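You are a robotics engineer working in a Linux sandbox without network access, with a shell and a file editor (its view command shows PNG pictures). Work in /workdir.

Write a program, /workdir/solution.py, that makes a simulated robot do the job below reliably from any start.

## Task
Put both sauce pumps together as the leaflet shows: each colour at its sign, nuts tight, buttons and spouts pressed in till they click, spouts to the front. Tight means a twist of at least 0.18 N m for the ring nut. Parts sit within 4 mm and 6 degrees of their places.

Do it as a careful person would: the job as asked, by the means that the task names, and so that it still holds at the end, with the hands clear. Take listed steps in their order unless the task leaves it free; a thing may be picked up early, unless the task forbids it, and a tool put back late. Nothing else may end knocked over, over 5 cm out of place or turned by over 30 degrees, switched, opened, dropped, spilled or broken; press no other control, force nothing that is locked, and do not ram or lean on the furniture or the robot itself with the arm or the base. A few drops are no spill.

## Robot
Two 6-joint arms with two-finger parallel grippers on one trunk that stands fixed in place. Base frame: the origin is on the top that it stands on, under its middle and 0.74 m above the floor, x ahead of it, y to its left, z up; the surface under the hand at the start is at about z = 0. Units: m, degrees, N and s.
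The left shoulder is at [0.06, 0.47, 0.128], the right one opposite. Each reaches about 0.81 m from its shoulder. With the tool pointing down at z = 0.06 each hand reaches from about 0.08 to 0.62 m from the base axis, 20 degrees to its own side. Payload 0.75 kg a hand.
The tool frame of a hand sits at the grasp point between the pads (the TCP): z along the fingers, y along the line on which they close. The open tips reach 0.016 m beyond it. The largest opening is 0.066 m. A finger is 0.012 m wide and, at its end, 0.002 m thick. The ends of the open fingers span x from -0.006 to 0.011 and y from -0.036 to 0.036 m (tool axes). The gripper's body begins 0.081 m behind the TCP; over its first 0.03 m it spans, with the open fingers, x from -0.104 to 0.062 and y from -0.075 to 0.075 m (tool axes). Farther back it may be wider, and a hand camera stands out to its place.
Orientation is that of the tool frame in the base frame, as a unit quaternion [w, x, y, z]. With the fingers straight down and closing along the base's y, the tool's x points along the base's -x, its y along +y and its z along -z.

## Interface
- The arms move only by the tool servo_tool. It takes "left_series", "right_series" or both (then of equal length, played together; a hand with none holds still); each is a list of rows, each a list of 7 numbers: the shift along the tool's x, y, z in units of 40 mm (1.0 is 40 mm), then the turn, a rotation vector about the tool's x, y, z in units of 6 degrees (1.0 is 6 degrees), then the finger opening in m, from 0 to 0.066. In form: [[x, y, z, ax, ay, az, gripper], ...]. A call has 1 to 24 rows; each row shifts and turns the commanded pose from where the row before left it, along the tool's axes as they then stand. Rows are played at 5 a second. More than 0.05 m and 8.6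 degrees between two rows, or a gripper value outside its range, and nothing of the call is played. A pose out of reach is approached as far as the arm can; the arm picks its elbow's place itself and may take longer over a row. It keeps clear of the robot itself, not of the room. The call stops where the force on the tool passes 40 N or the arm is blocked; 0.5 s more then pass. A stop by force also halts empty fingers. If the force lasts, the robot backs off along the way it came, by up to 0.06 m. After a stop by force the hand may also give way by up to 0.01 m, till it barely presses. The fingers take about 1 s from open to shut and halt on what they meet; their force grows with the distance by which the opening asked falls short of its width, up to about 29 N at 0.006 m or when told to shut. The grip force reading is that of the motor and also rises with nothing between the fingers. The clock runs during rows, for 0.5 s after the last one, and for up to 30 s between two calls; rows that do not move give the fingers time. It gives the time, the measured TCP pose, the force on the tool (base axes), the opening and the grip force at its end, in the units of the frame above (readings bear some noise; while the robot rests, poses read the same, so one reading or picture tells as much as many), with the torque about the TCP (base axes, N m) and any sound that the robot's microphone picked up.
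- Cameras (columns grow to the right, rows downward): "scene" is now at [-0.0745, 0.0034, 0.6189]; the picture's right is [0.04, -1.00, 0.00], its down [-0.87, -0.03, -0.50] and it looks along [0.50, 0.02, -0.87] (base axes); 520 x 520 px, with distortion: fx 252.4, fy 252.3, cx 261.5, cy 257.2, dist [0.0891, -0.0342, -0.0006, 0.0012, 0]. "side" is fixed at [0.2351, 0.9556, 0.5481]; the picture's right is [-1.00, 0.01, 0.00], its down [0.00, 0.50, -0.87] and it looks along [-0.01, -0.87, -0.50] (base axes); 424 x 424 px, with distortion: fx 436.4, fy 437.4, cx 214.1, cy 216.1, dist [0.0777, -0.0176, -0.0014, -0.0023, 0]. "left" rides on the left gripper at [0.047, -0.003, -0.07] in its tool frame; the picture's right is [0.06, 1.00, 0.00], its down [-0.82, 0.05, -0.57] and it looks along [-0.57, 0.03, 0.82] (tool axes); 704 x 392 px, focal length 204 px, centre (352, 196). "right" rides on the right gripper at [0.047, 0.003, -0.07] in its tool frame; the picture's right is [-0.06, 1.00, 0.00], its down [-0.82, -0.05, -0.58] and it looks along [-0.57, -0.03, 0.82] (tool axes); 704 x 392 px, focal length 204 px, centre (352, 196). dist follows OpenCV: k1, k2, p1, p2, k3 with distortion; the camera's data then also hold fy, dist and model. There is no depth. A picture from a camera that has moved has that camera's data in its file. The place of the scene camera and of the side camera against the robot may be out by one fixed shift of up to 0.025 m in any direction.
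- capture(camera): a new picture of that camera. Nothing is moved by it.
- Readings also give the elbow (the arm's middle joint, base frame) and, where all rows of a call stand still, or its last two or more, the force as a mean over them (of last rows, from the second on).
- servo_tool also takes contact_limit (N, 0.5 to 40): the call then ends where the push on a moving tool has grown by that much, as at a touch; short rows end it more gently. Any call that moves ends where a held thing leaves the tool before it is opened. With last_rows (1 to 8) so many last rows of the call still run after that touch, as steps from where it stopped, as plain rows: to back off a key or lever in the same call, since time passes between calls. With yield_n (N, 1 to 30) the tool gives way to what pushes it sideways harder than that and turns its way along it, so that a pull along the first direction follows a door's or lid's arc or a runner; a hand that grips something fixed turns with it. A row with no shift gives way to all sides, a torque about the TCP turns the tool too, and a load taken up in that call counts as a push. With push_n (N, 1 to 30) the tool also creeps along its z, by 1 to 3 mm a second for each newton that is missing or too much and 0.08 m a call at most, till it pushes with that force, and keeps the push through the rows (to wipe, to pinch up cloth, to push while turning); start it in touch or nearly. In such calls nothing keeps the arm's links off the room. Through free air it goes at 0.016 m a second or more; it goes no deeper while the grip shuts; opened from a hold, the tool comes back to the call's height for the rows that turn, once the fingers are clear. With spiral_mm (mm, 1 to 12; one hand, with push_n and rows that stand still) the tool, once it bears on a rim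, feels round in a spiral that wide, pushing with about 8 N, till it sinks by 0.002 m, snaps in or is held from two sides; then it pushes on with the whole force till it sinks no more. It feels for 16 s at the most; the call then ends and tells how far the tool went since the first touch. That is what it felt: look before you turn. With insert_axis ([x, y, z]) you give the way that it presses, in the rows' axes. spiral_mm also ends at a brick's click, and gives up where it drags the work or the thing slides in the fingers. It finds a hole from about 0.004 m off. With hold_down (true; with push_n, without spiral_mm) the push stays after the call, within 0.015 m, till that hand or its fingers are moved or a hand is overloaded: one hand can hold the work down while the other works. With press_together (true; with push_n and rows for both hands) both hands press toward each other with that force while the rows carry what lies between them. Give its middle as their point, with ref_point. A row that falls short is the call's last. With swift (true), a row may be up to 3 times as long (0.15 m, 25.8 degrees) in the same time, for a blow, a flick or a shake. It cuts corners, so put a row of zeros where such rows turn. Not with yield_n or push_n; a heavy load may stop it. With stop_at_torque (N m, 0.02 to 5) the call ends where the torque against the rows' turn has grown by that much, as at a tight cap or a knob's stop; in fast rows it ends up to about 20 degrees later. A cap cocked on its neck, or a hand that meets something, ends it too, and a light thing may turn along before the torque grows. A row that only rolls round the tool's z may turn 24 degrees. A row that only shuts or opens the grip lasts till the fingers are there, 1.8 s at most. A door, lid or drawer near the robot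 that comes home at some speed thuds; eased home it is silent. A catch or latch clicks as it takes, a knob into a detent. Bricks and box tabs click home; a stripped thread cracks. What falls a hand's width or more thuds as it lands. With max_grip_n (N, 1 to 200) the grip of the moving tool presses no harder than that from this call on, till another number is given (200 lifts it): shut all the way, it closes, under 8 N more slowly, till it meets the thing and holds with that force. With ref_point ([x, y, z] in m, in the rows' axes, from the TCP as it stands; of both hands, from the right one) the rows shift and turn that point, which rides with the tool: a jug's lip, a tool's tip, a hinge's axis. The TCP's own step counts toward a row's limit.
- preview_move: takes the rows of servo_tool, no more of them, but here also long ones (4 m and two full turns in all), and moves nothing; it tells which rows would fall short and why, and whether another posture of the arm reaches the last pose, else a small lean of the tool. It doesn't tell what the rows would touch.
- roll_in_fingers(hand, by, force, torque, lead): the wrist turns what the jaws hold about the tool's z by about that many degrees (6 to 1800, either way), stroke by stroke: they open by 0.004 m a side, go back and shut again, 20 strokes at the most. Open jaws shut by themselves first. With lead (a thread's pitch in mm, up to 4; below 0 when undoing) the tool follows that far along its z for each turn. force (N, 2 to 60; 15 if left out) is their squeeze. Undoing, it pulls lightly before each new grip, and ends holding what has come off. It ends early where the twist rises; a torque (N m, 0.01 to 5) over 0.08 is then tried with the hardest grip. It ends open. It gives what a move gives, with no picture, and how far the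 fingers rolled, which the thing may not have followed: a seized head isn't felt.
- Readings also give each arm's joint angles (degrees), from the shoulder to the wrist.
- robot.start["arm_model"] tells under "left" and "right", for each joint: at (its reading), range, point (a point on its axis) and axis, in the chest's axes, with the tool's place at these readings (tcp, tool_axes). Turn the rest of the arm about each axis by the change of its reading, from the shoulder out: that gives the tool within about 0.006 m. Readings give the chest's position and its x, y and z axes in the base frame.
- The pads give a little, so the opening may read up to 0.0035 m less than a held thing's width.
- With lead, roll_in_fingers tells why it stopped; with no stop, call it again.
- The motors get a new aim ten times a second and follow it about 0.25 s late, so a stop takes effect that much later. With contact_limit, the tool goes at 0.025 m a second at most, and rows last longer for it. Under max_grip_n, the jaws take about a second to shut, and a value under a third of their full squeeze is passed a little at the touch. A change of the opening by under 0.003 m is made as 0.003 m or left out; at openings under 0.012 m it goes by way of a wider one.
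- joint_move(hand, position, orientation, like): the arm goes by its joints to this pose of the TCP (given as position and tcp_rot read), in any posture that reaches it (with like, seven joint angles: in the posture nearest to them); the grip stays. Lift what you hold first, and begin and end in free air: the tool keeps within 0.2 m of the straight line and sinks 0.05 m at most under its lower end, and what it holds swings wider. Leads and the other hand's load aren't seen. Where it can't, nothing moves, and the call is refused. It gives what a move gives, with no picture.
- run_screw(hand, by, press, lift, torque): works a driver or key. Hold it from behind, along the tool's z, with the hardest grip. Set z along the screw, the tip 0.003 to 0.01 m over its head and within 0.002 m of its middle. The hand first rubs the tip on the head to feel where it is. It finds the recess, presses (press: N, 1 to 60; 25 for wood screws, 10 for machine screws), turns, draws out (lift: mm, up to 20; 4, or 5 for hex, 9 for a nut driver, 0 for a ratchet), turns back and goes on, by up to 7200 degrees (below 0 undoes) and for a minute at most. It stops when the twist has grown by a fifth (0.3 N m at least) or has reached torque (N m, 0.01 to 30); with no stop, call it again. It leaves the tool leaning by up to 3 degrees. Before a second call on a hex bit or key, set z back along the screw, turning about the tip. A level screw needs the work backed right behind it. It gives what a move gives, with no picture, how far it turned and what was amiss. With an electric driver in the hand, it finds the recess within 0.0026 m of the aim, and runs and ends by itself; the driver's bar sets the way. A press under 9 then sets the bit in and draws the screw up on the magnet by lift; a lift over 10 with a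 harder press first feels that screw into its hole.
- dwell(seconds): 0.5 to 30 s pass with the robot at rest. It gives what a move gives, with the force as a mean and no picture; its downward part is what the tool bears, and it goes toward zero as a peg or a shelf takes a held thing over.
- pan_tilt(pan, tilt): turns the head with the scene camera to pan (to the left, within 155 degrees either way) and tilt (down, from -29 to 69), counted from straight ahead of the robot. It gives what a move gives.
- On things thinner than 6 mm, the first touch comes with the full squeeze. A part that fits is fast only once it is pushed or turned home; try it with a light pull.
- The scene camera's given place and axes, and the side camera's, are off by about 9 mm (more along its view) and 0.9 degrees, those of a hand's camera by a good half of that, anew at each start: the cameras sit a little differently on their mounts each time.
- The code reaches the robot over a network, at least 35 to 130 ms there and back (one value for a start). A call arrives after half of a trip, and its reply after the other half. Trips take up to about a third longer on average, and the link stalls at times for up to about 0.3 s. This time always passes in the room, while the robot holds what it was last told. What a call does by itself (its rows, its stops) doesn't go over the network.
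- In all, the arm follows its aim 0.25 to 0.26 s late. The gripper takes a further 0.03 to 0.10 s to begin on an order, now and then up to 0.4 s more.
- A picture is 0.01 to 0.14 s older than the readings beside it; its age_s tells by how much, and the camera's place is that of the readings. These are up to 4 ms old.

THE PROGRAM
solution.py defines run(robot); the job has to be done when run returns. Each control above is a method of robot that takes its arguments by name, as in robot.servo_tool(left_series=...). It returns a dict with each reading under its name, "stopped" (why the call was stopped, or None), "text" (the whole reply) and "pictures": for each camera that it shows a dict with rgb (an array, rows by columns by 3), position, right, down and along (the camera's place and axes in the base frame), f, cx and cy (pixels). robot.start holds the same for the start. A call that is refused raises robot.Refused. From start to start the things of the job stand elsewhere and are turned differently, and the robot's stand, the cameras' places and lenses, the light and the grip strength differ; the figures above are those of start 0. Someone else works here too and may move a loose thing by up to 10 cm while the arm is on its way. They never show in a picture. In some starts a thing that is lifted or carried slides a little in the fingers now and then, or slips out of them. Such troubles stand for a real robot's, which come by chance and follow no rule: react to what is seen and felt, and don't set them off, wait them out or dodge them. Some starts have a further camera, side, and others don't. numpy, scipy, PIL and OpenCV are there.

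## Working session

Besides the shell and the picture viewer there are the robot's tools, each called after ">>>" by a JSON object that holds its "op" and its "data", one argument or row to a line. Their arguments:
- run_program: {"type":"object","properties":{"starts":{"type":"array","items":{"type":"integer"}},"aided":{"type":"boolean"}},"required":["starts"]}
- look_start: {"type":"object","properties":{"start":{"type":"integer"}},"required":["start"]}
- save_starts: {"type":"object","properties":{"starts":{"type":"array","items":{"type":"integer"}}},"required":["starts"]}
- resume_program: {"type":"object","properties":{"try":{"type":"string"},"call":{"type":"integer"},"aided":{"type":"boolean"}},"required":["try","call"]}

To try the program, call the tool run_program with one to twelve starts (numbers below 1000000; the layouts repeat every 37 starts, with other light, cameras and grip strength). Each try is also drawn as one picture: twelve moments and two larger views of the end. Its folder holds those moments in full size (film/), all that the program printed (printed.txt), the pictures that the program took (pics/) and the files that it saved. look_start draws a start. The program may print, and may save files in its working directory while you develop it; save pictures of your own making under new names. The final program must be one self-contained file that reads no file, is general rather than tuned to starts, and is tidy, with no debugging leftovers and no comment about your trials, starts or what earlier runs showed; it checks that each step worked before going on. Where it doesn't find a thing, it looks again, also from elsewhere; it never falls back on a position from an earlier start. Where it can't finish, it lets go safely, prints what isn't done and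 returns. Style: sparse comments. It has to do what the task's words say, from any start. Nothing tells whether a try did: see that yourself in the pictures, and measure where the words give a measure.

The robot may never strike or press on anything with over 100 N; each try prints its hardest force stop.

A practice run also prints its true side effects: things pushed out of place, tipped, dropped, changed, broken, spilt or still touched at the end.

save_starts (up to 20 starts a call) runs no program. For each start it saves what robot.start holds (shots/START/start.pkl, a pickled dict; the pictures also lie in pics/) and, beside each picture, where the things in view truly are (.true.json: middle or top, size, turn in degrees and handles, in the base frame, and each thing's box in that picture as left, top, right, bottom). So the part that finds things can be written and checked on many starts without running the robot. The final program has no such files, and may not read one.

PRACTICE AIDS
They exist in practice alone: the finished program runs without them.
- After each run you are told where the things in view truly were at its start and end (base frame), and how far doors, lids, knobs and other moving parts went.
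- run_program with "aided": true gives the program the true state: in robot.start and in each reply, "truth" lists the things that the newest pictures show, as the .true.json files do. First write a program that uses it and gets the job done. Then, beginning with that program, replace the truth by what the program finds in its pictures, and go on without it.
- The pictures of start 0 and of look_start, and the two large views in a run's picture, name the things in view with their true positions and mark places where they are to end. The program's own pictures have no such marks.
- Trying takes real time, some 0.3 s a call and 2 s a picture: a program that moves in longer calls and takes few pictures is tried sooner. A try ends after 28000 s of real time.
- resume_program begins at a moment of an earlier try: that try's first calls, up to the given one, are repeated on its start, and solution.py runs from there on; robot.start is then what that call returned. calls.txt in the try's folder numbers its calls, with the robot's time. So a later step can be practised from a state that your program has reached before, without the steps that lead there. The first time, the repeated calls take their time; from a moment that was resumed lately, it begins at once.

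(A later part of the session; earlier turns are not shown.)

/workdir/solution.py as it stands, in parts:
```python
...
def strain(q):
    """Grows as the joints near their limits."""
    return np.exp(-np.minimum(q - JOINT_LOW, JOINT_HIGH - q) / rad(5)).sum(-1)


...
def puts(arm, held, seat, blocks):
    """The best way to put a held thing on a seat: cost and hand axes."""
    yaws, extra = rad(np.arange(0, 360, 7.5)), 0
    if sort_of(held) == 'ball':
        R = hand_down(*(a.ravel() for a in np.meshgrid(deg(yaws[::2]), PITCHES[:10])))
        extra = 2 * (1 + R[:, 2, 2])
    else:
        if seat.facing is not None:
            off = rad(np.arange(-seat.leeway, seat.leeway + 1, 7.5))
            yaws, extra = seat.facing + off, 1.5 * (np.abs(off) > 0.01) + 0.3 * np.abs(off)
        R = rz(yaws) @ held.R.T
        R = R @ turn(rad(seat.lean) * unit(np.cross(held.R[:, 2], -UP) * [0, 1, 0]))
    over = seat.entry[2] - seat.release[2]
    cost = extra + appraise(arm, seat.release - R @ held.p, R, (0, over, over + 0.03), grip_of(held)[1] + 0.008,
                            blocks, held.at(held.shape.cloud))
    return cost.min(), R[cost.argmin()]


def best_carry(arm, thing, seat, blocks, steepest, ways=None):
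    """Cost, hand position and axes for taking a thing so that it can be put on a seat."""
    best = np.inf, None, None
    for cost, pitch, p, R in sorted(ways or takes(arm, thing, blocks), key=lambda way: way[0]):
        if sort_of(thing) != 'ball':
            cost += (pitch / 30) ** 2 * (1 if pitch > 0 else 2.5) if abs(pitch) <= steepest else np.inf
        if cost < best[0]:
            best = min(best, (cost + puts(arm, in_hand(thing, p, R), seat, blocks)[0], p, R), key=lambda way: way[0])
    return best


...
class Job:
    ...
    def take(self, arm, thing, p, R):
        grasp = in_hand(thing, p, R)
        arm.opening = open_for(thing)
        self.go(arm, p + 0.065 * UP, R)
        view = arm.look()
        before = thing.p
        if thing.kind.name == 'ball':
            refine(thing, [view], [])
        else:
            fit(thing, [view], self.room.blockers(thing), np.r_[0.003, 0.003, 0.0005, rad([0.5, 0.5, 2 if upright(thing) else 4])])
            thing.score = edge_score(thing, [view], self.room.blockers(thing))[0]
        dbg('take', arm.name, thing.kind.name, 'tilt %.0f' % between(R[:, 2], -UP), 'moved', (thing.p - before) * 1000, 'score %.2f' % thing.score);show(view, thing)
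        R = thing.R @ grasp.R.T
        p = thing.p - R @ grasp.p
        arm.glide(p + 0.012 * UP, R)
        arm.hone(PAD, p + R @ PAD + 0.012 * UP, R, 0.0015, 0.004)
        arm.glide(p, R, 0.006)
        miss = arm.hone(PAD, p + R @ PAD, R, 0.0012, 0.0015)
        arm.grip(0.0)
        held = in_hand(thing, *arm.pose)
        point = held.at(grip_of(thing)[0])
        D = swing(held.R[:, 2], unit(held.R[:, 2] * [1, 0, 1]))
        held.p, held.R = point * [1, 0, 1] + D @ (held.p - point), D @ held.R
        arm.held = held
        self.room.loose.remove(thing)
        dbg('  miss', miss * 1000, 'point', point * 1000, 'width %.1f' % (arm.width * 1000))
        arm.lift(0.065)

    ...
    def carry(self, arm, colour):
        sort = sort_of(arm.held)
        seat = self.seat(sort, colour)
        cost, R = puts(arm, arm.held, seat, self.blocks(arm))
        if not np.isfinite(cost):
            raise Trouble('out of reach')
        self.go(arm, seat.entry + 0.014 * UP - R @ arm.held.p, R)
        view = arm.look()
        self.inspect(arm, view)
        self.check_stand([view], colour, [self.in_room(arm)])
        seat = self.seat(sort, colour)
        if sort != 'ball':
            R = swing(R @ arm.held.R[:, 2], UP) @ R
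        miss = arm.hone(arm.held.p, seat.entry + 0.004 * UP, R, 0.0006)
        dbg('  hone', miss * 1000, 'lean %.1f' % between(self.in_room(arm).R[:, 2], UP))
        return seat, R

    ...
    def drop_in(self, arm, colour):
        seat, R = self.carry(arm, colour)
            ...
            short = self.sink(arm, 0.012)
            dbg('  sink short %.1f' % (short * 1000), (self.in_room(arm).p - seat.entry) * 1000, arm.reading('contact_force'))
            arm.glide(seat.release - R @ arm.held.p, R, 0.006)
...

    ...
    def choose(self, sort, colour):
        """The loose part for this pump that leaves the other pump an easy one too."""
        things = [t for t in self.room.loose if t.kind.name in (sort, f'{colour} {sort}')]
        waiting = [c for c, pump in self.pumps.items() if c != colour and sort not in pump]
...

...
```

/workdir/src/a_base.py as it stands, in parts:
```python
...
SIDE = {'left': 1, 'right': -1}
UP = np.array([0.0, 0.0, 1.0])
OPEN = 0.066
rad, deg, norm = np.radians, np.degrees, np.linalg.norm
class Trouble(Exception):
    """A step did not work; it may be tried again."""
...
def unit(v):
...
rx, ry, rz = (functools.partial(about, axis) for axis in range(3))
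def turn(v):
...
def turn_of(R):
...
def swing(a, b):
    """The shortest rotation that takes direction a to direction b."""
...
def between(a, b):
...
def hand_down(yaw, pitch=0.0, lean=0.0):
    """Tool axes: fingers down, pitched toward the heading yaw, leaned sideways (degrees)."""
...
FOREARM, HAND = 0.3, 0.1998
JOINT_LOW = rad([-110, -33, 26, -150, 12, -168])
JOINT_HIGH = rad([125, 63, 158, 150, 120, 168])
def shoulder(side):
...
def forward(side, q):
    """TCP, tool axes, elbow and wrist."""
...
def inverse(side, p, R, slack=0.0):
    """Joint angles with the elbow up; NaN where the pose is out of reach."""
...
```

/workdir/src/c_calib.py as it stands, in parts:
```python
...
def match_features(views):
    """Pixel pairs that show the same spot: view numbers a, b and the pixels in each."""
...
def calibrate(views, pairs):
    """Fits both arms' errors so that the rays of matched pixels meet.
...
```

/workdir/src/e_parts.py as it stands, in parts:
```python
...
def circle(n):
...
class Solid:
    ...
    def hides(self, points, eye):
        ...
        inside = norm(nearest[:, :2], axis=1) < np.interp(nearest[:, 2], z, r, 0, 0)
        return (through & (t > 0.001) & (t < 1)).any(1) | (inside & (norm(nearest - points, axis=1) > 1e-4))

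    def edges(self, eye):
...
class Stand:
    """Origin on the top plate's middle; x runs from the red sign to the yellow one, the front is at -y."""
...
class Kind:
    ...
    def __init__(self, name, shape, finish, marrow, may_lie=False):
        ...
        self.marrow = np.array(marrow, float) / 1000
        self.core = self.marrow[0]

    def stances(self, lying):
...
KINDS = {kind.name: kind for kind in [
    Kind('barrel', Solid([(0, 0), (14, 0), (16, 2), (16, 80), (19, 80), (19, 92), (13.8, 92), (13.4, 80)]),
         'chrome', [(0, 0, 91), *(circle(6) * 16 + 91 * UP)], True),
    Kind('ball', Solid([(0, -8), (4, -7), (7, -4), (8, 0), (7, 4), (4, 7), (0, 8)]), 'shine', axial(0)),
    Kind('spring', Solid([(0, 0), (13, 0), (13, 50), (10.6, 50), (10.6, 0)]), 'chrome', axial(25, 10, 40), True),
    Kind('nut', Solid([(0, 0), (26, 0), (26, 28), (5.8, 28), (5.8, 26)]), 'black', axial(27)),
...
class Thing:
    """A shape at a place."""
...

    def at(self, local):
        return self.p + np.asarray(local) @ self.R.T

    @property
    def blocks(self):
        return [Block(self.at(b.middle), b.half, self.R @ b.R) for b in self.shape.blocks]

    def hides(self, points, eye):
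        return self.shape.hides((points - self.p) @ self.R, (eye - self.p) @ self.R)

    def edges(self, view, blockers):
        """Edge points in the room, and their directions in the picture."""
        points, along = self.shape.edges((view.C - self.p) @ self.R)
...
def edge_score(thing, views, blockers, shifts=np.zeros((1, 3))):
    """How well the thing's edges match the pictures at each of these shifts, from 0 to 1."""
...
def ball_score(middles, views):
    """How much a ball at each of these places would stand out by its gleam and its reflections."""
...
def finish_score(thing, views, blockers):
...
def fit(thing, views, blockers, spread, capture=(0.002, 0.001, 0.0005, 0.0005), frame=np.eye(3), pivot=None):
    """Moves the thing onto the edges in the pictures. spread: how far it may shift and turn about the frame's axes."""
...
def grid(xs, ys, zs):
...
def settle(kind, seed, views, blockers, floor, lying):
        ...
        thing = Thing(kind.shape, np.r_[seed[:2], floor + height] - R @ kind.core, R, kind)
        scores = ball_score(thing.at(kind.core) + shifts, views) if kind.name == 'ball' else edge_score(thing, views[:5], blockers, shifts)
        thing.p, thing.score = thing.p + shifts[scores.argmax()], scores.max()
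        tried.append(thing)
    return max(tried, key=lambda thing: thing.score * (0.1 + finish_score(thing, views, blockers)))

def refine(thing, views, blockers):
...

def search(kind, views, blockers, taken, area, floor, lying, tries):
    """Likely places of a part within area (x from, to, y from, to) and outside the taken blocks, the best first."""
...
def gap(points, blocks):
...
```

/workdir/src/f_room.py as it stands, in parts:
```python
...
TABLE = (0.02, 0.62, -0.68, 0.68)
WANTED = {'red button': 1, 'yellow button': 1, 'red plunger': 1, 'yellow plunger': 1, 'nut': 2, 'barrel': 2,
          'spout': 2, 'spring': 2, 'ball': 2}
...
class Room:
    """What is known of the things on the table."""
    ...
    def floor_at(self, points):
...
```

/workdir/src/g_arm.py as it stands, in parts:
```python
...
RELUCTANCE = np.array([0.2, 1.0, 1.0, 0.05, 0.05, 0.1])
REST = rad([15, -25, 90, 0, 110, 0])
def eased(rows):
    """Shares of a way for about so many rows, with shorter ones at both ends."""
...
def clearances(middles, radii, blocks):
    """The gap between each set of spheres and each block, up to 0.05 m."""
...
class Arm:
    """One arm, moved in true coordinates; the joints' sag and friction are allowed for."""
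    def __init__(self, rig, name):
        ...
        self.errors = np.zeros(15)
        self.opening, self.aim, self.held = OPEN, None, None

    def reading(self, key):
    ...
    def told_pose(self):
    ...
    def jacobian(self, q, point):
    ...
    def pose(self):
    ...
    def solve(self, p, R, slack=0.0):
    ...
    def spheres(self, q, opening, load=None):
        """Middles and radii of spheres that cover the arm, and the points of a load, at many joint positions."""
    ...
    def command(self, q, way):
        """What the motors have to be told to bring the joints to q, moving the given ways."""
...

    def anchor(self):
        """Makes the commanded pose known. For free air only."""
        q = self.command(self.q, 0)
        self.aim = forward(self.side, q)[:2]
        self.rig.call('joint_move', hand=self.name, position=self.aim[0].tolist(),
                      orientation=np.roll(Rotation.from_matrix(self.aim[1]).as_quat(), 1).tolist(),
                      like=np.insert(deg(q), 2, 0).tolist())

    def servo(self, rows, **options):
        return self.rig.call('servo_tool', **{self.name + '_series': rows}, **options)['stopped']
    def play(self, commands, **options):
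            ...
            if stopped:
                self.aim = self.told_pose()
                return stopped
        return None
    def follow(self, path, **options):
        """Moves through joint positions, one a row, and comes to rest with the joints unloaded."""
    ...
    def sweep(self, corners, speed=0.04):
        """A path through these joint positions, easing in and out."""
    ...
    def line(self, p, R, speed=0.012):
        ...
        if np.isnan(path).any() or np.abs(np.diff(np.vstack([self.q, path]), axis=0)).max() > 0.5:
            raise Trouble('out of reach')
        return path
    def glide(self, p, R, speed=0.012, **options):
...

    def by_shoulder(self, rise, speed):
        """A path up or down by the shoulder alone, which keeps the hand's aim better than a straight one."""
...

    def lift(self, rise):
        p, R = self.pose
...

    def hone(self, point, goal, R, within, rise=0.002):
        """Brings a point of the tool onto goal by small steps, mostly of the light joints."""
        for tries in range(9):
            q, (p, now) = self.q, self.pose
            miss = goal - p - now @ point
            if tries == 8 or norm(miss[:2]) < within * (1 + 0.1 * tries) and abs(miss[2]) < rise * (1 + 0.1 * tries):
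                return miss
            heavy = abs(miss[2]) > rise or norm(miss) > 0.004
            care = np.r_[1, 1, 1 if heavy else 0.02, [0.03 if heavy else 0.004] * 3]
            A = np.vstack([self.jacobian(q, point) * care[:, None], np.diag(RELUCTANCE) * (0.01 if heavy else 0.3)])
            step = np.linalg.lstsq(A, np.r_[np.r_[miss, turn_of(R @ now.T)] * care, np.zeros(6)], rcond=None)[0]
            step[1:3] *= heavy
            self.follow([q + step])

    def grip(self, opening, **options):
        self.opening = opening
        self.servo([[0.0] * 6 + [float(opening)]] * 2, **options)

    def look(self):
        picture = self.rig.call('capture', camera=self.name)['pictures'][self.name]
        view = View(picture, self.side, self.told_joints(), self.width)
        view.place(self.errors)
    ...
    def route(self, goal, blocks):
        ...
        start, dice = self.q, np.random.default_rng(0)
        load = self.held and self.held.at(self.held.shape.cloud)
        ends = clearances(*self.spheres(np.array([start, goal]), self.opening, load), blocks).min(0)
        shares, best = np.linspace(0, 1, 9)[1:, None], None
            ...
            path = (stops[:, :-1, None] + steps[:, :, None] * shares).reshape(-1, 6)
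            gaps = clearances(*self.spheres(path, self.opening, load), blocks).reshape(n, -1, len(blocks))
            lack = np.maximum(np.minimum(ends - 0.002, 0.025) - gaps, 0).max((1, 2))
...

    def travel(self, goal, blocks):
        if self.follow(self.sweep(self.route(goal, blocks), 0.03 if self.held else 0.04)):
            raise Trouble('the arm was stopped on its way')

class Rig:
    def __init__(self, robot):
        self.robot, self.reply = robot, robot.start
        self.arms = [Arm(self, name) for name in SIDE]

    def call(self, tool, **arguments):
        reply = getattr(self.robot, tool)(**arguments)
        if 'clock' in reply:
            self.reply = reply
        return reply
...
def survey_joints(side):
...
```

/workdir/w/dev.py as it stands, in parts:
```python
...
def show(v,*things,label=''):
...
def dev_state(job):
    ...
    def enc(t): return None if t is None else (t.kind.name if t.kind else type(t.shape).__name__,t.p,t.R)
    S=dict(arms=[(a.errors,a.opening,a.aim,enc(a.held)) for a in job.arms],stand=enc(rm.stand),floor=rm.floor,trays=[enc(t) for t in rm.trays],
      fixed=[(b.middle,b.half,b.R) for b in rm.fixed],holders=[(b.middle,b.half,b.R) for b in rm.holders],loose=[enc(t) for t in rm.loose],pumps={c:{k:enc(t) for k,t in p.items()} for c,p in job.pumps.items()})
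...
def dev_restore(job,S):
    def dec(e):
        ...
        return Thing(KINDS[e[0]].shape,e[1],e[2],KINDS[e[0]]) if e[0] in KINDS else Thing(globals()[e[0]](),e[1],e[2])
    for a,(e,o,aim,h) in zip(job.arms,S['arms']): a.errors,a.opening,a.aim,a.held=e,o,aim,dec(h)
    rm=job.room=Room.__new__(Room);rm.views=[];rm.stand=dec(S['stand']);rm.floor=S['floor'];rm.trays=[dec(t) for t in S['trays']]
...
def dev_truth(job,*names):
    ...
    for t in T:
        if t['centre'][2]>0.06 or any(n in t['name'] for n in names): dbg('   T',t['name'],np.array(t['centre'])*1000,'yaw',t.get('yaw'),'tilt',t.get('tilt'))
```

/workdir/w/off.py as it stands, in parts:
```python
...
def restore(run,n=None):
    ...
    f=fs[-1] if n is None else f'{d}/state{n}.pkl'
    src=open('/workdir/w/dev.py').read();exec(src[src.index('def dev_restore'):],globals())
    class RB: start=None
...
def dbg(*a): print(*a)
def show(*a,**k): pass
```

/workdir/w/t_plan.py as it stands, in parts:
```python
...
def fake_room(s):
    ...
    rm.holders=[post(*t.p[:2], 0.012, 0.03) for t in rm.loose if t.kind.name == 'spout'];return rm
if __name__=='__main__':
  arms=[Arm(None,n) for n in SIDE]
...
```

```bash
cd /workdir; python3 - <<'X'
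s=open('src/e_parts.py').read()
s=s.replace('''        return (through & (t > 0.001) & (t < 1)).any(1) | (inside & (norm(nearest - points, axis=1) > 1e-4))
''','''        hidden = (through & (t > 0.001) & (t < 1)).any(1) | (inside & (norm(nearest - points, axis=1) > 1e-4))
        at_mouth = np.maximum(norm(points[:, :2], axis=1), norm(points[:, :2] + t[:, -1:] * ray[:, :2], axis=1))
        return hidden & (at_mouth >= self.r[-1])
''')
s=s.replace('''    def at(self, local):
        return self.p + np.asarray(local) @ self.R.T
''','''    def at(self, local):
        return self.p + np.asarray(local) @ self.R.T

    def seen_from(self, p, R):
        return Thing(self.shape, (self.p - p) @ R, R.T @ self.R, self.kind)

    def carried_to(self, p, R):
        return Thing(self.shape, p + R @ self.p, R @ self.R, self.kind)

    def turned(self, D, pivot):
        return Thing(self.shape, pivot + D @ (self.p - pivot), D @ self.R, self.kind)
''')
s=s.replace('''        self.core = self.marrow[0]
''','''        self.core, self.sort = self.marrow[0], name.split()[-1]
''')
s=s.replace('''def search(kind,''','''def shifted(thing, views, blockers, shifts):
    """The thing at that one of the shifts where it suits the pictures best."""
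    scores = (ball_score(thing.p + shifts, views) if thing.kind.name == 'ball' else edge_score(thing, views, blockers, shifts))
    best = thing.carried_to(shifts[scores.argmax()], np.eye(3))
    best.score = scores.max()
    return best


def search(kind,''')
s=s.replace('''        scores = ball_score(thing.at(kind.core) + shifts, views) if kind.name == 'ball' else edge_score(thing, views[:5], blockers, shifts)
        thing.p, thing.score = thing.p + shifts[scores.argmax()], scores.max()
        tried.append(thing)
''','''        tried.append(shifted(thing, views if kind.name == 'ball' else views[:5], blockers, shifts))
''')
open('src/e_parts.py','w').write(s)

s=open('src/g_arm.py').read()
s=s.replace('''        self.opening, self.aim, self.held = OPEN, None, None
''','''        self.opening, self.held = OPEN, None
        self.aim, self.adrift = None, True
''')
s=s.replace('''    def anchor(self):
        """Makes the commanded pose known. For free air only."""
        q = self.command(self.q, 0)
        self.aim = forward(self.side, q)[:2]
        self.rig.call('joint_move', hand=self.name, position=self.aim[0].tolist(),
                      orientation=np.roll(Rotation.from_matrix(self.aim[1]).as_quat(), 1).tolist(),
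                      like=np.insert(deg(q), 2, 0).tolist())
''','''    def anchor(self):
        """Makes the commanded pose known again, as is needed after a stop. For free air only."""
        if self.adrift:
            q = self.command(self.q, 0)
            p, R = forward(self.side, q)[:2]
            self.rig.call('joint_move', hand=self.name, position=p.tolist(), like=np.insert(deg(q), 2, 0).tolist(),
                          orientation=np.roll(Rotation.from_matrix(R).as_quat(), 1).tolist())
            self.aim, self.adrift = (p, R), False
''')
s=s.replace("                self.aim = self.told_pose()\n","                self.aim, self.adrift = self.told_pose(), True\n")
a=s.index("    def by_shoulder(");b=s.index("    def lift(")
s=s[:a]+'''    def raised(self, q, rise):
        """Joint positions with the hand raised by the shoulder alone, which keeps its aim better than a straight move."""
        reach = norm((forward(self.side, q)[0] - shoulder(self.side))[..., :2], axis=-1, keepdims=True)
        return q - np.eye(6)[1] * rise / reach

    def by_shoulder(self, rise, speed):
        return self.raised(self.q, rise * eased(abs(rise) / speed)[:, None])

'''+s[b:]
a=s.index("    def hone(");b=s.index("    def grip(")
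s=s[:a]+'''    def hone(self, point, goal, R, within, rise=0.002):
        """Brings a point of the tool onto goal by small steps, mostly of the light joints."""
        self.anchor()
        for tries in range(11):
            q, (p, now) = self.q, self.pose
            miss, patience = goal - p - now @ point, 1 + 0.1 * tries
            if tries == 10 or norm(miss[:2]) < within * patience and abs(miss[2]) < rise * patience:
                return miss
            far, high = norm(miss[:2]) > 0.004, abs(miss[2]) > rise * patience
            joints = np.array([1, far or high, far, 1, 1, 1])
            care = np.r_[1, 1, 1 if far or high else 0.02, [0.03 if far else 0.004] * 3]
            A = np.vstack([self.jacobian(q, point) * care[:, None] * joints,
                           np.diag(RELUCTANCE) * (0.01 if far else [0.3, 0.01, 1, 0.3, 0.3, 0.3])])
            self.follow([q + np.linalg.lstsq(A, np.r_[np.r_[miss, turn_of(R @ now.T)] * care, np.zeros(6)], rcond=None)[0]])

    def roll(self, q, angle, way=0, step=rad(8), **options):
        """Turns the last joint to an angle while the others stay at q."""
        angles = np.linspace(self.q[5], angle, int(abs(angle - self.q[5]) / step) + 2)[1:]
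        return self.play([self.command(np.r_[q[:5], a], way) for a in angles], **options)

'''+s[b:]
s=s.replace('''    def grip(self, opening, **options):
        self.opening = opening
        self.servo([[0.0] * 6 + [float(opening)]] * 2, **options)
''','''    def grip(self, opening, force=200):
        self.opening = opening
        self.servo([[0.0] * 6 + [float(opening)]] * 2, max_grip_n=force)
''')
s=s.replace("start, goal]), self.opening, load)","start, goal]), gape, load)").replace("self.spheres(path, self.opening, load)","self.spheres(path, gape, load)")
s=s.replace("        load = self.held and self.held.at(self.held.shape.cloud)\n","        load, gape = self.held and self.held.at(self.held.shape.cloud), max(self.opening, self.width)\n")
s=s.replace('''    def travel(self, goal, blocks):
''','''    def travel(self, goal, blocks):
        self.anchor()
''')
s=s.replace('''        self.arms = [Arm(self, name) for name in SIDE]
''','''        self.arms = [Arm(self, name) for name in SIDE]
        self.sounds = []
''').replace('''        if 'clock' in reply:
''','''        if reply.get('heard'):
            self.sounds.append(str(reply['heard']))
        if 'clock' in reply:
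''')
open('src/g_arm.py','w').write(s)
X
cat > src/h_plan.py <<'X'
# ---------------------------------------------------------------- planning

PAD = np.array([0.003, 0.0, 0.010])
CAMERA = np.array([0.047, 0.0, -0.07])
# Height on the part at which the pads take it, and its width there.
GRIPS = {'barrel': (0.083, 0.038), 'ball': (0.0, 0.016), 'spring': (0.035, 0.026), 'plunger': (0.045, 0.010),
         'nut': (0.015, 0.052), 'button': (0.016, 0.038), 'spout': (0.038, 0.010)}
PITCHES = np.array([0, 8, 15, 22, 30, 37, 44, 50, 57, 63, 76, 90, 104])
PITCHES = np.r_[PITCHES, -PITCHES[1:]]
YAWS = np.arange(0, 360, 7.5)
HOVER, HEADROOM = 0.005, 0.022


def upright(thing):
    return thing.R[2, 2] > 0.9


def grip_point(thing):
    height, width = GRIPS[thing.kind.sort]
    if thing.kind.name == 'ball' or not upright(thing):
        return thing.at(min(height, 0.034) * UP) + (0.002 if width < 0.02 else 0) * UP
    return thing.at(height * UP)


def open_for(thing, play=0.018):
    return min(GRIPS[thing.kind.sort][1] + play, OPEN)


def strain(q):
    """Grows as the joints near their limits."""
    return np.exp(-np.minimum(q - JOINT_LOW, JOINT_HIGH - q) / rad(5)).sum(-1)


def appraise(arm, stages, opening, blocks, load=None):
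    """The cost of having the arm pass through stages of joint positions; a load counts at the last of them."""
    q = np.array(stages)
    fine = np.isfinite(q).all((0, 2)) & (np.abs(np.diff(q, axis=0)) < 0.6).all((0, 2))
    cost = np.where(fine, strain(q).max(0) + (q[0, :, 5] ** 2 + q[0, :, 3] ** 2) / 40, np.inf)
    for k, stage in enumerate(q):
        left = np.flatnonzero(np.isfinite(cost))
        if len(left):
            gaps = clearances(*arm.spheres(stage[left], opening, load if k == len(q) - 1 else None), blocks)
            cost[left] += np.where(gaps.min(1) > 0, 2 * np.exp(-gaps / 0.004).sum(1), np.inf)
    return cost


def takes(arm, thing, blocks):
    """The best ways to take a thing, one for each angle against its axis: cost, hand position and axes."""
    ball, turns_freely = thing.kind.name == 'ball', thing.shape.round and upright(thing)
    yaw, pitch = (a.ravel() for a in np.meshgrid(YAWS if turns_freely or ball else [0.0, 180.0], PITCHES))
    R = (np.eye(3) if ball else thing.R) @ hand_down(yaw, pitch)
    pitch, R = pitch[R[:, 2, 2] < -0.5], R[R[:, 2, 2] < -0.5]
    p = grip_point(thing) - R @ PAD
    stages = [arm.solve(p + rise * UP, R) for rise in (0, 0.02, 0.04)]
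    cost = appraise(arm, stages + [arm.raised(stages[-1], 0.025)], open_for(thing), blocks) + 2 * (1 + R[:, 2, 2])
    if not thing.shape.round:
        cost += 1.5 * (R[:, :, 0] @ thing.R[:, 0] > 0)
    groups = pitch if turns_freely or ball else np.arange(len(pitch))
    best = [np.flatnonzero(groups == g)[cost[groups == g].argmin()] for g in np.unique(groups)]
    return [(cost[k], p[k], R[k]) for k in sorted(best, key=cost.__getitem__) if np.isfinite(cost[k])]


class Seat:
    """Where a part is to go: a point of a base, and the heights over it at which the part's origin
    comes in, is let go and rests. axes are the ways in which the part may be turned there."""

    def __init__(self, base, point, heights, axes=rz(rad(YAWS)), colour=None):
        self.base, self.point, self.heights, self.axes, self.colour = base, point, heights, axes, colour

    entry, release, home = (property(lambda self, k=k: self.base.at(self.point) + self.heights[k] * UP) for k in range(3))


def headroom(thing):
    return HEADROOM + (0.025 if thing.kind.name == 'nut' else 0)


def puts(arm, held, seat, blocks):
    """The best way to put a held thing on a seat: cost and hand axes."""
    if held.kind.name == 'ball':
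        R = hand_down(*(a.ravel() for a in np.meshgrid(YAWS[::2], PITCHES[:10])))
    else:
        R = seat.axes @ held.R.T
    low, high = (arm.solve(origin - R @ held.p, R) for origin in (seat.release, seat.entry + HOVER * UP))
    cost = appraise(arm, [low, high, arm.raised(high, headroom(held))], open_for(held, 0.008), blocks, held.at(held.shape.cloud))
    tilt = np.arccos(np.clip(-R[:, 2, 2], -1, 1))
    if seat.colour and held.kind.name != 'ball':
        cost += np.where(tilt < rad(46), (tilt / rad(30)) ** 2 * np.where(R[:, 2, 0] > 0, 2, 1), np.inf)
    else:
        cost += tilt ** 2
    return cost.min(), R[cost.argmin()]


def best_carry(arm, thing, ways, seat, blocks):
    """Cost, hand position and axes for taking a thing so that it can be put on a seat."""
    best = np.inf, None, None
    for cost, p, R in ways:
        if cost < best[0]:
            best = min(best, (cost + puts(arm, thing.seen_from(p, R), seat, blocks)[0], p, R), key=lambda way: way[0])
    return best


def overhead(arm, eye, blocks):
    """The cost and the joints for having the hand's camera at eye with the spot below it in view."""
    R = hand_down(*(a.ravel() for a in np.meshgrid(YAWS, [0, -8, -15, -22, -30, -40])))
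    q = arm.solve(eye - R @ CAMERA, R)
    cost = appraise(arm, [q], OPEN, blocks) + 0.1 * np.nan_to_num(norm(q - arm.q, axis=1))
    return cost.min(), q[cost.argmin()]
X
cat > src/i_job.py <<'X'
# ---------------------------------------------------------------- the job

ORDER = ('barrel', 'ball', 'spring', 'plunger', 'nut', 'button', 'spout')
NECK_TOP, BARREL_TOP, SOCKET_TOP, ROD = 0.0153, 0.0273, 0.0133, 0.064
# Heights of a part's origin as it comes in, as it is let go, and at home; over the stand's plate, or the rod's top.
HEIGHTS = {'barrel': (NECK_TOP, -0.055, -0.0647), 'ball': (BARREL_TOP + 0.007, BARREL_TOP + 0.012, -0.0527),
           'spring': (BARREL_TOP, BARREL_TOP - 0.022, -0.0547), 'plunger': (BARREL_TOP, 0.001, -0.0047),
           'nut': (-0.025, -0.045, -0.047), 'button': (0.0, -0.011, -0.011), 'spout': (SOCKET_TOP, -0.0067, -0.0067)}
TIGHT_NUT, THREAD_PITCH = 0.0033, 0.003
IN_FINGERS = np.r_[0.003, 0.0015, 0.003, rad([0.7, 4, 1])]
DETOUR = 6.0


class Job:
    def __init__(self, robot):
        self.rig = Rig(robot)
        self.arms = self.rig.arms
        self.pumps = {colour: {} for colour in Stand.NECKS}

    # ------------------------------------------------------------ looking

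    def survey(self):
        views = []
        for arm in self.arms:
            arm.anchor()
            arm.follow(arm.sweep([REST]))
        for arm in self.arms:
            for q in survey_joints(arm.side):
                arm.follow(arm.sweep([q]))
                views.append(arm.look())
            arm.follow(arm.sweep([REST]))
        errors, points = calibrate(views, match_features(views))
        for arm in self.arms:
            arm.errors = errors[arm.side]
        self.room = Room(views, points)

    def check_stand(self, view, near, blockers=()):
        """Fits the stand to a close picture; what sits in it goes along."""
        stand = self.room.stand
        old, blockers = (stand.p, stand.R), [*blockers, *self.room.fitted]
        fit(stand, [view], blockers, [0.002, 0.002, 0.0005, 0.002, 0.002, 0.005], (0.002, 0.001, 0.0005, 0.0003), pivot=near)
        for thing in self.room.fitted:
            moved = thing.seen_from(*old).carried_to(stand.p, stand.R)
            thing.p, thing.R = moved.p, moved.R
        score = edge_score(stand, [view], blockers)[0]
        dbg('  stand moved', (stand.at((near - old[0]) @ old[1]) - near) * 1000, 'score %.2f' % score);show(view, stand)

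    def relocate(self, thing, view):
        """Fits a loose thing to a close picture."""
        blockers = self.room.blockers(thing)
        best = shifted(thing, [view], blockers, grid(*[np.arange(-0.009, 0.0091, 0.0015)] * 2, [0]).reshape(-1, 3))
        if thing.kind.name == 'ball':
            refine(best, [view], blockers)
        else:
            fit(best, [view], blockers, np.r_[0.003, 0.003, 0.0005, rad([0.5, 0.5, 2 if upright(thing) else 4])])
            best.score = edge_score(best, [view], blockers)[0] * np.sqrt(finish_score(best, [view], blockers))
        dbg('  relocate', (best.p - thing.p) * 1000, 'score %.2f' % best.score);show(view, best)
        thing.p, thing.R, thing.score = best.p, best.R, best.score

    def inspect(self, arm, view):
        """Measures how the part sits in the fingers. Returns whether it has slid or swung."""
        before, (p, R) = self.in_room(arm), arm.pose
        pad, shifts = p + R @ PAD, grid(np.arange(-0.012, 0.0121, 0.0015), [0], np.arange(-0.009, 0.024, 0.0015)).reshape(-1, 3)
        if before.kind.name == 'ball':
            dbg('  ball in hand %.2f width %.1f' % (ball_score(before.p[None], [view])[0], arm.width * 1000));show(view, before)
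            return False
        guesses = [shifted(before.turned(turn(R[:, 1] * angle), pad), [view], [], shifts @ R.T) for angle in rad(np.arange(-30, 31, 5))]
        guesses = [self.in_room(arm)] + sorted(guesses, key=lambda guess: -guess.score)[:4]
        for guess in guesses:
            fit(guess, [view], [], IN_FINGERS, (0.0015, 0.001, 0.0005, 0.0003), R, pad)
            guess.score = edge_score(guess, [view], [])[0]
        best = max(guesses, key=lambda guess: guess.score + 0.07 * (guess is guesses[0]))
        held = best.seen_from(p, R)
        dbg('  in hand' + ' SLID' * (best is not guesses[0]), (held.p - arm.held.p) * 1000, deg(turn_of(held.R @ arm.held.R.T)), 'score', np.array([g.score for g in guesses]), 'width %.1f' % (arm.width * 1000));show(view, best)
        arm.held = held
        return norm(best.p - before.p) > 0.003 or between(best.R[:, 2], before.R[:, 2]) > 4

    # ------------------------------------------------------------ moving

    def blocks(self, arm, without=None):
        return self.room.blocks(without) + [b for other in self.arms if other is not arm for b in other.blocks(REST)]

    def go(self, arm, q):
        if np.isnan(q).any():
            raise Trouble('out of reach')
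        for other in self.arms:
            if other is not arm and np.abs(other.q - REST).max() > 0.15:
                other.travel(REST, self.room.blocks() + arm.blocks(arm.q))
        arm.travel(q, self.blocks(arm))

    def in_room(self, arm):
        return arm.held.carried_to(*arm.pose)

    def holds(self, arm):
        if abs(arm.width + 0.0016 - GRIPS[arm.held.kind.sort][1]) > 0.0045:
            raise Trouble(f'the {arm.held.kind.name} is not in the fingers')

    def take(self, arm, thing, p, R):
        dbg('take', arm.name, thing.kind.name, 'tilt %.0f' % between(R[:, 2], -UP), thing.p, 'lying' * (not upright(thing)))
        grasp = thing.seen_from(p, R)
        arm.opening = open_for(thing)
        self.go(arm, arm.raised(arm.solve(p + 0.04 * UP, R), 0.025))
        self.relocate(thing, arm.look())
        if thing.score < 0.2:
            raise Trouble('not there')
        R = thing.R @ grasp.R.T
        p = thing.p - R @ grasp.p
        arm.glide(p + 0.04 * UP, R)
        arm.hone(PAD, p + R @ PAD + 0.04 * UP, R, 0.002, 0.005)
        arm.glide(p + 0.003 * UP, R, 0.008)
        miss = arm.hone(PAD, p + R @ PAD, R, 0.001, 0.0015)
        arm.grip(0.0)
        held, point = thing.seen_from(*arm.pose), (grip_point(thing) - arm.pose[0]) @ arm.pose[1]
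        if thing.kind.name != 'ball':
            held = held.turned(swing(held.R[:, 2], unit(held.R[:, 2] * [1, 0, 1])), point)
        arm.held = held.carried_to(point * [0, -1, 0], np.eye(3))
        self.room.loose.remove(thing)
        dbg('  miss', miss * 1000, 'width %.1f' % (arm.width * 1000))
        self.holds(arm)
        p, R = arm.pose
        arm.glide(p + 0.04 * UP, R, 0.006)
        self.holds(arm)
        self.inspect(arm, arm.look())

    def offer(self, arm, seat):
        """Brings the held part over its seat and looks at both. Returns the hand's axes for going on."""
        for _ in range(3):
            cost, R = puts(arm, arm.held, seat, self.blocks(arm))
            if not np.isfinite(cost):
                raise Trouble('the seat is out of reach')
            q = arm.raised(arm.solve(seat.entry + HOVER * UP - R @ arm.held.p, R), headroom(arm.held))
            if seat.base.kind:
                # Wide parts hide the rod, so the wrist swings them aside for the look.
                p, R1, _, wrist = forward(arm.side, q)
                R1 = R1 @ ry(rad(-9))
                aside = inverse(arm.side, wrist + HAND * R1[:, 2], R1, rad(3))
                q = q if np.isnan(aside).any() else aside
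            self.go(arm, q)
            self.holds(arm)
            view = arm.look()
            if not self.inspect(arm, view):
                break
        if seat.base is self.room.stand or seat.base.kind:
            self.check_stand(view, seat.entry, [self.in_room(arm)])
        if seat.base.kind:
            rod, old = seat.base, seat.entry
            blockers = [self.in_room(arm)] + self.room.blockers(rod)
            fit(rod, [view], blockers, np.r_[0.0003, 0.0003, 0.0002, rad([2, 2, 0.1])])
            dbg('  rod moved', (seat.entry - old) * 1000, 'score %.2f' % edge_score(rod, [view], blockers)[0]);show(view, rod)
        return R

    def level(self, arm, seat, R):
        """The hand's axes near R that turn the held part as its seat wants it."""
        if arm.held.kind.name == 'ball':
            return R
        options = seat.axes @ arm.held.R.T
        return options[np.einsum('nij,ij->n', options, R).argmax()]

    def line_up(self, arm, seat, R, nudge):
        lead = 0.025 * UP * (arm.held.kind.name == 'nut' and seat.colour is not None)
        for _ in range(3):
            R = self.level(arm, seat, R)
            goal = seat.entry + nudge + HOVER * UP
            if norm(self.in_room(arm).p - goal) > 0.008:
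                q = arm.solve(goal - R @ arm.held.p, R, rad(3))
                if np.isnan(q).any():
                    raise Trouble('the seat is out of reach')
                arm.follow(arm.sweep([arm.raised(q, headroom(arm.held) - 0.012), q], 0.008))
            miss = arm.hone(arm.held.at(lead), goal + lead, R, 0.0006, 0.0025)
            dbg('  hone', miss * 1000, 'lean %.1f' % between(self.in_room(arm).R[:, 2], UP))
            self.holds(arm)
            if not self.inspect(arm, arm.look()):
                return R
        raise Trouble('the part does not stay put in the fingers')

    def enter(self, arm, seat):
        """Leads the held part into its seat."""
        R = self.offer(arm, seat)
        for nudge in (0 * UP, 0 * UP, *circle(4) * 0.0017):
            R = self.line_up(arm, seat, R, nudge)
            if arm.held.kind.name == 'ball':
                return
            arm.follow(arm.by_shoulder(seat.entry[2] - 0.009 - self.in_room(arm).p[2], 0.003))
            self.inspect(arm, arm.look())
            depth = seat.entry[2] - self.in_room(arm).p[2]
            dbg('  sunk', (self.in_room(arm).p - seat.entry) * 1000, arm.reading('contact_force'))
            if depth > 0.004:
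                arm.glide(seat.release - R @ arm.held.p, R, 0.005)
                dbg('  down', (self.in_room(arm).p - seat.release) * 1000, arm.reading('contact_force'))
                return
            dbg('  BLOCKED')
            arm.follow(arm.by_shoulder(HOVER + depth, 0.003))
        raise Trouble('the part does not go in')

    def press(self, arm, sounds):
        """Presses the held part down till it clicks."""
        q = arm.q
        for depth in np.arange(0.006, 0.04, 0.004):
            if len(self.rig.sounds) > sounds and depth > 0.006:
                break
            stopped = arm.play([arm.command(arm.raised(q, -depth), np.eye(6)[1])] * 2)
            dbg('  press', depth, self.in_room(arm).p[2] * 1000, arm.reading('contact_force'))
            if stopped or arm.reading('contact_force')[2] > 34:
                break
        arm.follow([arm.q])
        return len(self.rig.sounds) > sounds

    def let_go(self, arm):
        thing = self.in_room(arm)
        arm.grip(open_for(thing, 0.012))
        arm.held = None
        arm.lift(0.055)
        return thing

    def fit_part(self, arm, seat):
        sort, sounds = arm.held.kind.sort, len(self.rig.sounds)
        self.enter(arm, seat)
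        if sort in ('button', 'spout') and not self.press(arm, sounds):
            dbg('  NO CLICK')
        thing = self.let_go(arm)
        thing.p, thing.R = seat.home, swing(thing.R[:, 2], UP) @ thing.R
        if sort in ('ball', 'spring'):
            arm.opening = OPEN
            self.go(arm, overhead(arm, self.room.stand.at(seat.point) + 0.16 * UP, self.blocks(arm))[1])
        view = arm.look()
        self.check_stand(view, seat.home, [thing])
        thing.p = seat.home
        blockers = self.room.blockers()
        dbg('  seated', sort, ball_score(thing.p[None], [view]) if sort == 'ball' else edge_score(thing, [view], blockers, grid([0], [0], np.arange(-3, 4) / 1000).reshape(-1, 3)));show(view, thing, label='seated');dev_truth(self, sort)
        self.room.fitted.append(thing)
        self.pumps[seat.colour][sort] = thing

    def set_down(self, arm, seat):
        if seat.base is self.room.stand:
            self.enter(arm, seat)
        else:
            R = self.level(arm, seat, self.offer(arm, seat))
            arm.glide(seat.entry + HOVER * UP - R @ arm.held.p, R, 0.006)
            arm.hone(arm.held.p, seat.entry + 0.003 * UP, R, 0.003, 0.002)
            arm.follow(arm.by_shoulder(seat.entry[2] - 0.001 - self.in_room(arm).p[2], 0.002))
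            dbg('  set down', (self.in_room(arm).p - seat.entry) * 1000, 'tilt %.0f' % between(R[:, 2], -UP))
        thing = self.let_go(arm)
        thing.p[2], thing.R = seat.home[2], seat.axes[np.einsum('nij,ij->n', seat.axes, thing.R).argmax()]
        self.room.loose.append(thing)
        self.relocate(thing, arm.look())

    def tighten(self, colour):
        nut, tip = self.pumps[colour]['nut'], np.array([0, 0, 0.01])
        arm = min(self.arms, key=lambda arm: norm((nut.p - shoulder(arm.side))[:2]))
        R = hand_down(deg(np.arctan2(*(nut.p - shoulder(arm.side))[1::-1])))
        q = arm.solve(nut.p + 0.02 * UP - R @ tip, R, rad(10))
        arm.opening = OPEN
        self.go(arm, arm.raised(q, 0.055))
        self.check_stand(arm.look(), nut.p)
        rolls = rad(np.arange(-150, 151, 10))
        free = clearances(*arm.spheres(np.c_[np.tile(q[:5], (len(rolls), 1)), rolls], OPEN), self.room.fixed).min(1) > 0.015
        low, high = max(np.split(rolls, np.flatnonzero(np.diff(free)) + 1)[int(not free[0])::2], key=len)[[0, -1]]
        q = arm.solve(nut.p + 0.02 * UP - R @ tip, R, rad(10))
        arm.follow(arm.sweep([q], 0.008))
        miss = arm.hone(tip, nut.p + 0.02 * UP, R, 0.0007, 0.002)
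        dbg('tighten', colour, arm.name, miss * 1000, deg(arm.q), deg([low, high]))
        q, turned = arm.q, 0.0
        for _ in range(10):
            arm.roll(q, low)
            arm.grip(0.0, 8)
            q = arm.raised(q, -0.002 * (turned < 15))
            stopped = arm.roll(q, high, np.eye(6)[1], rad(6), stop_at_torque=0.13)
            turned += arm.q[5] - low
            dbg('  stroke', '%.0f' % deg(turned), (arm.pose[0] - nut.p) * 1000, arm.reading('moment'), 'width %.1f' % (arm.width * 1000))
            tight = stopped and self.cinch(arm)
            arm.grip(OPEN)
            arm.anchor()
            if tight:
                break
        arm.follow(arm.by_shoulder(0.055, 0.012))
        view = arm.look()
        nut.p = self.room.stand.at(Stand.NECKS[colour] + TIGHT_NUT * UP)
        self.check_stand(view, nut.p)
        dbg('  tight', edge_score(nut, [view], [], grid([0], [0], np.arange(-3, 4) / 1000).reshape(-1, 3)));show(view, nut, label='tight');dev_truth(self, 'nut')

    def cinch(self, arm):
        """Twists on with a firm grip. Returns whether the nut is tight."""
        arm.grip(0.0)
        for _ in range(12):
            arm.servo([[0, 0, 0, 0, 0, 0.25, 0.0]] * 1)
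            dbg('    cinch %.1f %.2f' % (deg(arm.q[5]), arm.reading('moment')[2]))
            if arm.reading('moment')[2] > 0.5:
                arm.servo([[0, 0, 0, 0, 0, -0.3, 0.0]])
                return True
        return False

    # ------------------------------------------------------------ deciding

    def seat(self, sort, colour):
        stand, point = self.room.stand, Stand.NECKS[colour]
        if sort == 'spout':
            return Seat(stand, point + Stand.TO_SOCKET, HEIGHTS[sort], (stand.R @ rz(-np.pi / 2))[None], colour)
        if sort in ('nut', 'button'):
            return Seat(self.pumps[colour]['plunger'], ROD * UP, HEIGHTS[sort], colour=colour)
        return Seat(stand, point, HEIGHTS[sort], colour=colour)

    def spots(self, thing):
        """Free places where a part may wait."""
        room = self.room
        if thing.kind.name == 'spout':
            return [Seat(room.stand, neck + Stand.TO_SOCKET, (SOCKET_TOP, 0.002, -0.004))
                    for colour, neck in Stand.NECKS.items() if 'spout' not in self.pumps[colour]]
        points = grid(np.arange(0.1, 0.46, 0.015), np.arange(-0.36, 0.361, 0.015), [room.floor + 0.022]).reshape(-1, 3)
        rims = gap(points - 0.012 * UP, [b for tray in room.trays for b in tray.blocks[:4]])
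        tall = [b for b in room.blocks(thing) if b.middle[2] + b.half[-1] > room.floor + 0.02]
        space = np.where(rims > 0.028, np.minimum(gap(points, tall), 0.11), 0) - 0.1 * np.abs(points[:, 1])
        spots = []
        while len(spots) < 10 and space.max() > 0.02:
            point = points[space.argmax()] * [1, 1, 0]
            space[norm((points - point)[:, :2], axis=1) < 0.08] = 0
            spots.append(Seat(Thing(None, point, np.eye(3)), 0 * UP, [room.floor_at(point)] * 3))
        return spots

    def carries(self, thing, seats):
        """For each seat, the best way there: cost, hand position, hand axes, arm, seat."""
        options = [(arm, self.blocks(arm, thing)) for arm in self.arms]
        options = [(arm, takes(arm, thing, blocks), blocks) for arm, blocks in options]
        return [min(((*best_carry(arm, thing, ways, seat, blocks), arm, seat) for arm, ways, blocks in options),
                    key=lambda way: way[0]) for seat in seats]

    def detour(self, thing, seat):
        """The best way to set a part down where, and so that, it can be taken on to its seat."""
        best, spots = (np.inf,), self.spots(thing)
        self.room.loose.remove(thing)
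        for way in sorted(self.carries(thing, spots), key=lambda way: way[0]):
            if way[0] < best[0]:
                _, p, R, arm, spot = way
                there = Thing(thing.shape, spot.home, puts(arm, thing.seen_from(p, R), spot, self.blocks(arm))[1] @ R.T @ thing.R, thing.kind)
                onward = self.carries(there, [seat])[0][0]
                best = min(best, (way[0] + (onward if upright(thing) else min(onward, 2 * DETOUR)), *way[1:]), key=lambda way: way[0])
        if not np.isfinite(best[0]) and not upright(thing):
            for spot in spots:
                side = 1 if spot.home[1] > 0 else -1
                heading = np.arctan2(*(shoulder(side) - spot.home)[1::-1]) + rad(np.arange(-30, 31, 10))
                spot.axes = rz(heading - np.arctan2(*thing.R[1::-1, 2])) @ thing.R
                spot.heights = np.add(spot.heights, thing.p[2] - self.room.floor_at(thing.at(thing.kind.core)))
            best = min(self.carries(thing, spots), key=lambda way: way[0], default=best)
            best = (best[0] + 2 * DETOUR, *best[1:])
        self.room.loose.append(thing)
        return best

    def plan(self, sort):
        """The next carry: parts are matched to pumps for the least trouble, and the hardest goes first."""
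        colours = [colour for colour, pump in self.pumps.items() if sort not in pump]
        things = [t for t in self.room.loose if t.kind.sort == sort]
        ways = {(thing, colour): way for thing in things
                for colour, way in zip(colours, self.carries(thing, [self.seat(sort, c) for c in colours]))
                if thing.kind.name in (sort, f'{colour} {sort}')}
        matches = [pairs for pairs in itertools.combinations(ways, min(len(things), len(colours)))
                   if len(set(itertools.chain(*pairs))) == 2 * len(pairs)]
        match = min(matches, key=lambda pairs: sum(min(ways[pair][0], 20) for pair in pairs))
        thing, colour = max(match, key=lambda pair: ways[pair][0])
        way = ways[thing, colour]
        if way[0] > DETOUR and sort != 'ball':
            other = self.detour(thing, way[4])
            dbg('DETOUR?', '%.1f %.1f' % (way[0], other[0]))
            way = other if other[0] + DETOUR < way[0] else way
        dbg('STEP', sort, colour, '%.1f' % way[0], [round(float(w[0]), 1) for w in ways.values()])
        if not np.isfinite(way[0]):
            raise Trouble(f'no way to bring the {thing.kind.name}')
        return thing, *way[1:]

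    def step(self, sort):
        for _ in range(12):
            if all(sort in pump for pump in self.pumps.values()):
                return
            thing, p, R, arm, seat = self.plan(sort)
            self.take(arm, thing, p, R)
            (self.fit_part if seat.colour else self.set_down)(arm, seat)
        raise Trouble('too many')


X
python3 - <<'X'
s=open('/workdir/w/dev.py').read()
s=s.replace("a.errors,a.opening,a.aim,a.held=e,o,aim,dec(h)","a.errors,a.opening,a.aim,a.held=e,o,aim,dec(h);a.adrift=S.get('adrift',{}).get(a.name,False)")
s=s.replace("S=dict(arms=","S=dict(adrift={a.name:a.adrift for a in job.arms},arms=")
s=s.replace("if t['centre'][2]>0.06 or any(n in t['name'] for n in names):","if t['centre'][2]>0.06 and any(n in t['name'] for n in names):")
s=s.replace("def show(*a,**k): pass","")
open('/workdir/w/dev.py','w').write(s)
X
echo "def dev_truth(*a): pass" >> w/off.py
cat > w/t_plan2.py <<'X'
exec(open('/workdir/w/t_plan.py').read().split("if __name__")[0])
def dbg(*a): L.append(' '.join(map(str,a)))
class RB: start=None
Arm.q=property(lambda s:REST)
for s in (map(int,sys.argv[1].split(',')) if ',' in sys.argv[1] else range(*map(int,sys.argv[1].split(':')))):
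    job=Job(RB);job.room=rm=fake_room(s);o=[];t0=time.time()
    for sort in ORDER:
      for n in range(6):
        L=[]
        if all(sort in p for p in job.pumps.values()): break
        try: thing,p,R,arm,seat=job.plan(sort)
        except Exception as e: o.append(f'{sort} FAIL {e!r} {L}');[job.pumps[c].setdefault(sort,Thing(KINDS['red plunger'].shape,job.seat('plunger',c).home,np.eye(3),KINDS['red plunger'])) for c in job.pumps];break
        h=thing.seen_from(p,R);rm.loose.remove(thing);c,R2=puts(arm,h,seat,job.blocks(arm));t=Thing(thing.shape,seat.home,R2@h.R if sort!='ball' else np.eye(3),thing.kind)
        cost=float(L[-1].split()[3])
        o.append('%s%s%s%s(%d>%d)%.0f'%('' if seat.colour else '*',sort[:3],'' if upright(thing) or sort=='ball' else '_',arm.name[0].upper(),between(R[:,2],-UP)*np.sign(-R[2,0]),between(R2[:,2],-UP)*np.sign(-R2[2,0]),cost))
        if seat.colour: job.pumps[seat.colour][sort]=t;rm.fitted.append(t)
        else: rm.loose.append(t)
    print(s,' '.join(o),'%.0fs'%(time.time()-t0),flush=True)
X
export OMP_NUM_THREADS=1; python3 w/t_plan2.py 0:19 > w/o0.txt 2>&1 & python3 w/t_plan2.py 19:37 > w/o1.txt 2>&1; wait; cat w/o0.txt w/o1.txt
```

```text
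0 barR(8>7)1 barL(0>0)0 balR(0>0)1 balL(-8>0)1 sprR(-14>-14)2 sprL(0>0)0 pluL(0>0)0 pluR(0>0)0 nutL(-8>-8)1 nutR(0>0)0 butL(0>0)0 butR(8>7)0 spoR(-8>-7)2 spoL(0>0)1 16s
1 barR(14>14)1 barL(0>0)0 balL(8>8)2 balR(-8>0)1 sprR(8>8)1 sprL(0>0)0 pluR(8>8)0 pluL(0>0)0 nutL(-8>-8)1 nutR(0>0)0 butL(8>8)0 butR(0>0)0 spoR(15>14)2 spoL(0>0)1 16s
2 barL(14>14)1 barR(0>0)0 balL(0>8)1 balR(-14>0)1 *spr_L(-14>-14)14 *spr_L(0>0)13 *spr_L(-26>63)4 sprR(8>8)1 sprR(0>0)0 pluL(14>14)0 pluR(0>0)0 nutL(8>8)1 nutR(0>0)0 butL(22>21)1 butR(0>0)0 spoR(0>0)2 spoL(0>0)1 25s
3 barR(14>14)1 barL(0>0)0 balL(14>0)1 balR(0>8)1 sprR(8>8)1 sprL(0>0)0 pluR(8>8)0 pluL(0>0)0 nutR(8>8)0 nutL(0>0)0 butL(8>8)0 butR(8>7)0 spoR(-22>-22)5 spoL(0>0)1 16s
4 barR(0>0)0 barL(0>0)0 balR(-8>0)2 balL(14>0)1 sprR(0>0)0 sprL(0>0)0 *plu_R(-41>57)2 pluR(0>0)0 pluL(0>0)0 nutR(0>0)0 nutL(0>0)0 butR(22>22)1 butL(7>8)0 spoR(0>0)1 spoL(0>0)1 20s
5 barL(14>14)1 barR(0>0)0 balL(29>8)5 balR(0>0)1 sprR(-8>-7)1 sprL(8>7)1 pluR(8>8)0 pluL(8>7)0 nutL(0>0)0 nutR(8>8)0 butL(14>14)0 butR(0>0)0 spoR(0>0)2 spoL(0>0)1 17s
6 barL(14>14)1 barR(0>0)0 balR(14>0)2 balL(0>8)1 sprL(8>7)1 sprR(0>0)0 pluL(8>7)0 pluR(0>0)0 nutL(8>8)0 nutR(0>0)0 butL(14>14)0 butR(0>0)0 spoL(22>22)3 spoR(-8>-8)2 16s
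7 barL(22>22)1 barR(0>0)0 balR(0>0)1 balR(8>0)1 sprR(-7>-7)1 sprL(14>14)1 pluR(-14>-14)1 pluL(14>14)1 nutL(14>14)1 nutR(0>0)0 butL(29>29)2 butR(0>0)0 spoR(0>0)2 spoL(0>0)1 17s
8 barL(29>29)2 barR(0>0)0 balR(29>0)4 balR(0>0)1 sprL(22>22)2 sprR(0>0)0 *pluL(0>0)0 pluR(-14>-14)1 pluR(0>0)0 nutL(22>22)1 nutR(0>0)0 butL(29>29)2 butR(0>0)0 *spoL(22>22)4 spoR(14>14)2 spoR(0>0)2 23s
9 barL(8>8)1 barR(0>0)0 balR(44>0)6 balL(0>0)1 sprL(8>8)1 sprR(0>0)1 pluL(8>8)0 pluR(0>0)0 nutL(0>0)0 nutR(0>0)0 butL(29>29)2 butR(8>8)0 spoR(0>0)2 spoL(8>8)1 15s
10 barR(0>0)0 barL(0>0)0 balL(-8>0)3 balR(-14>0)1 sprL(0>0)1 sprR(0>0)0 pluR(0>0)0 pluL(0>0)0 nutL(0>0)0 nutR(0>0)0 butR(14>14)1 butL(0>0)0 spoR(0>0)1 spoL(0>0)1 15s
11 barR(0>0)0 barL(0>0)0 balL(-7>0)2 balR(0>0)1 sprL(0>0)0 sprR(0>0)0 pluL(0>0)0 pluR(0>0)0 nutR(0>0)0 nutL(0>0)0 butR(22>21)1 butL(8>8)0 spoR(0>0)1 spoL(0>0)1 17s
12 barL(8>7)1 barR(0>0)0 balR(0>0)1 balL(0>0)1 sprL(8>7)1 sprR(0>0)0 pluL(22>22)1 pluR(0>0)0 nutL(8>8)1 nutR(0>0)0 butL(7>7)0 butR(0>0)0 spoL(14>15)2 spoR(-8>-8)2 18s
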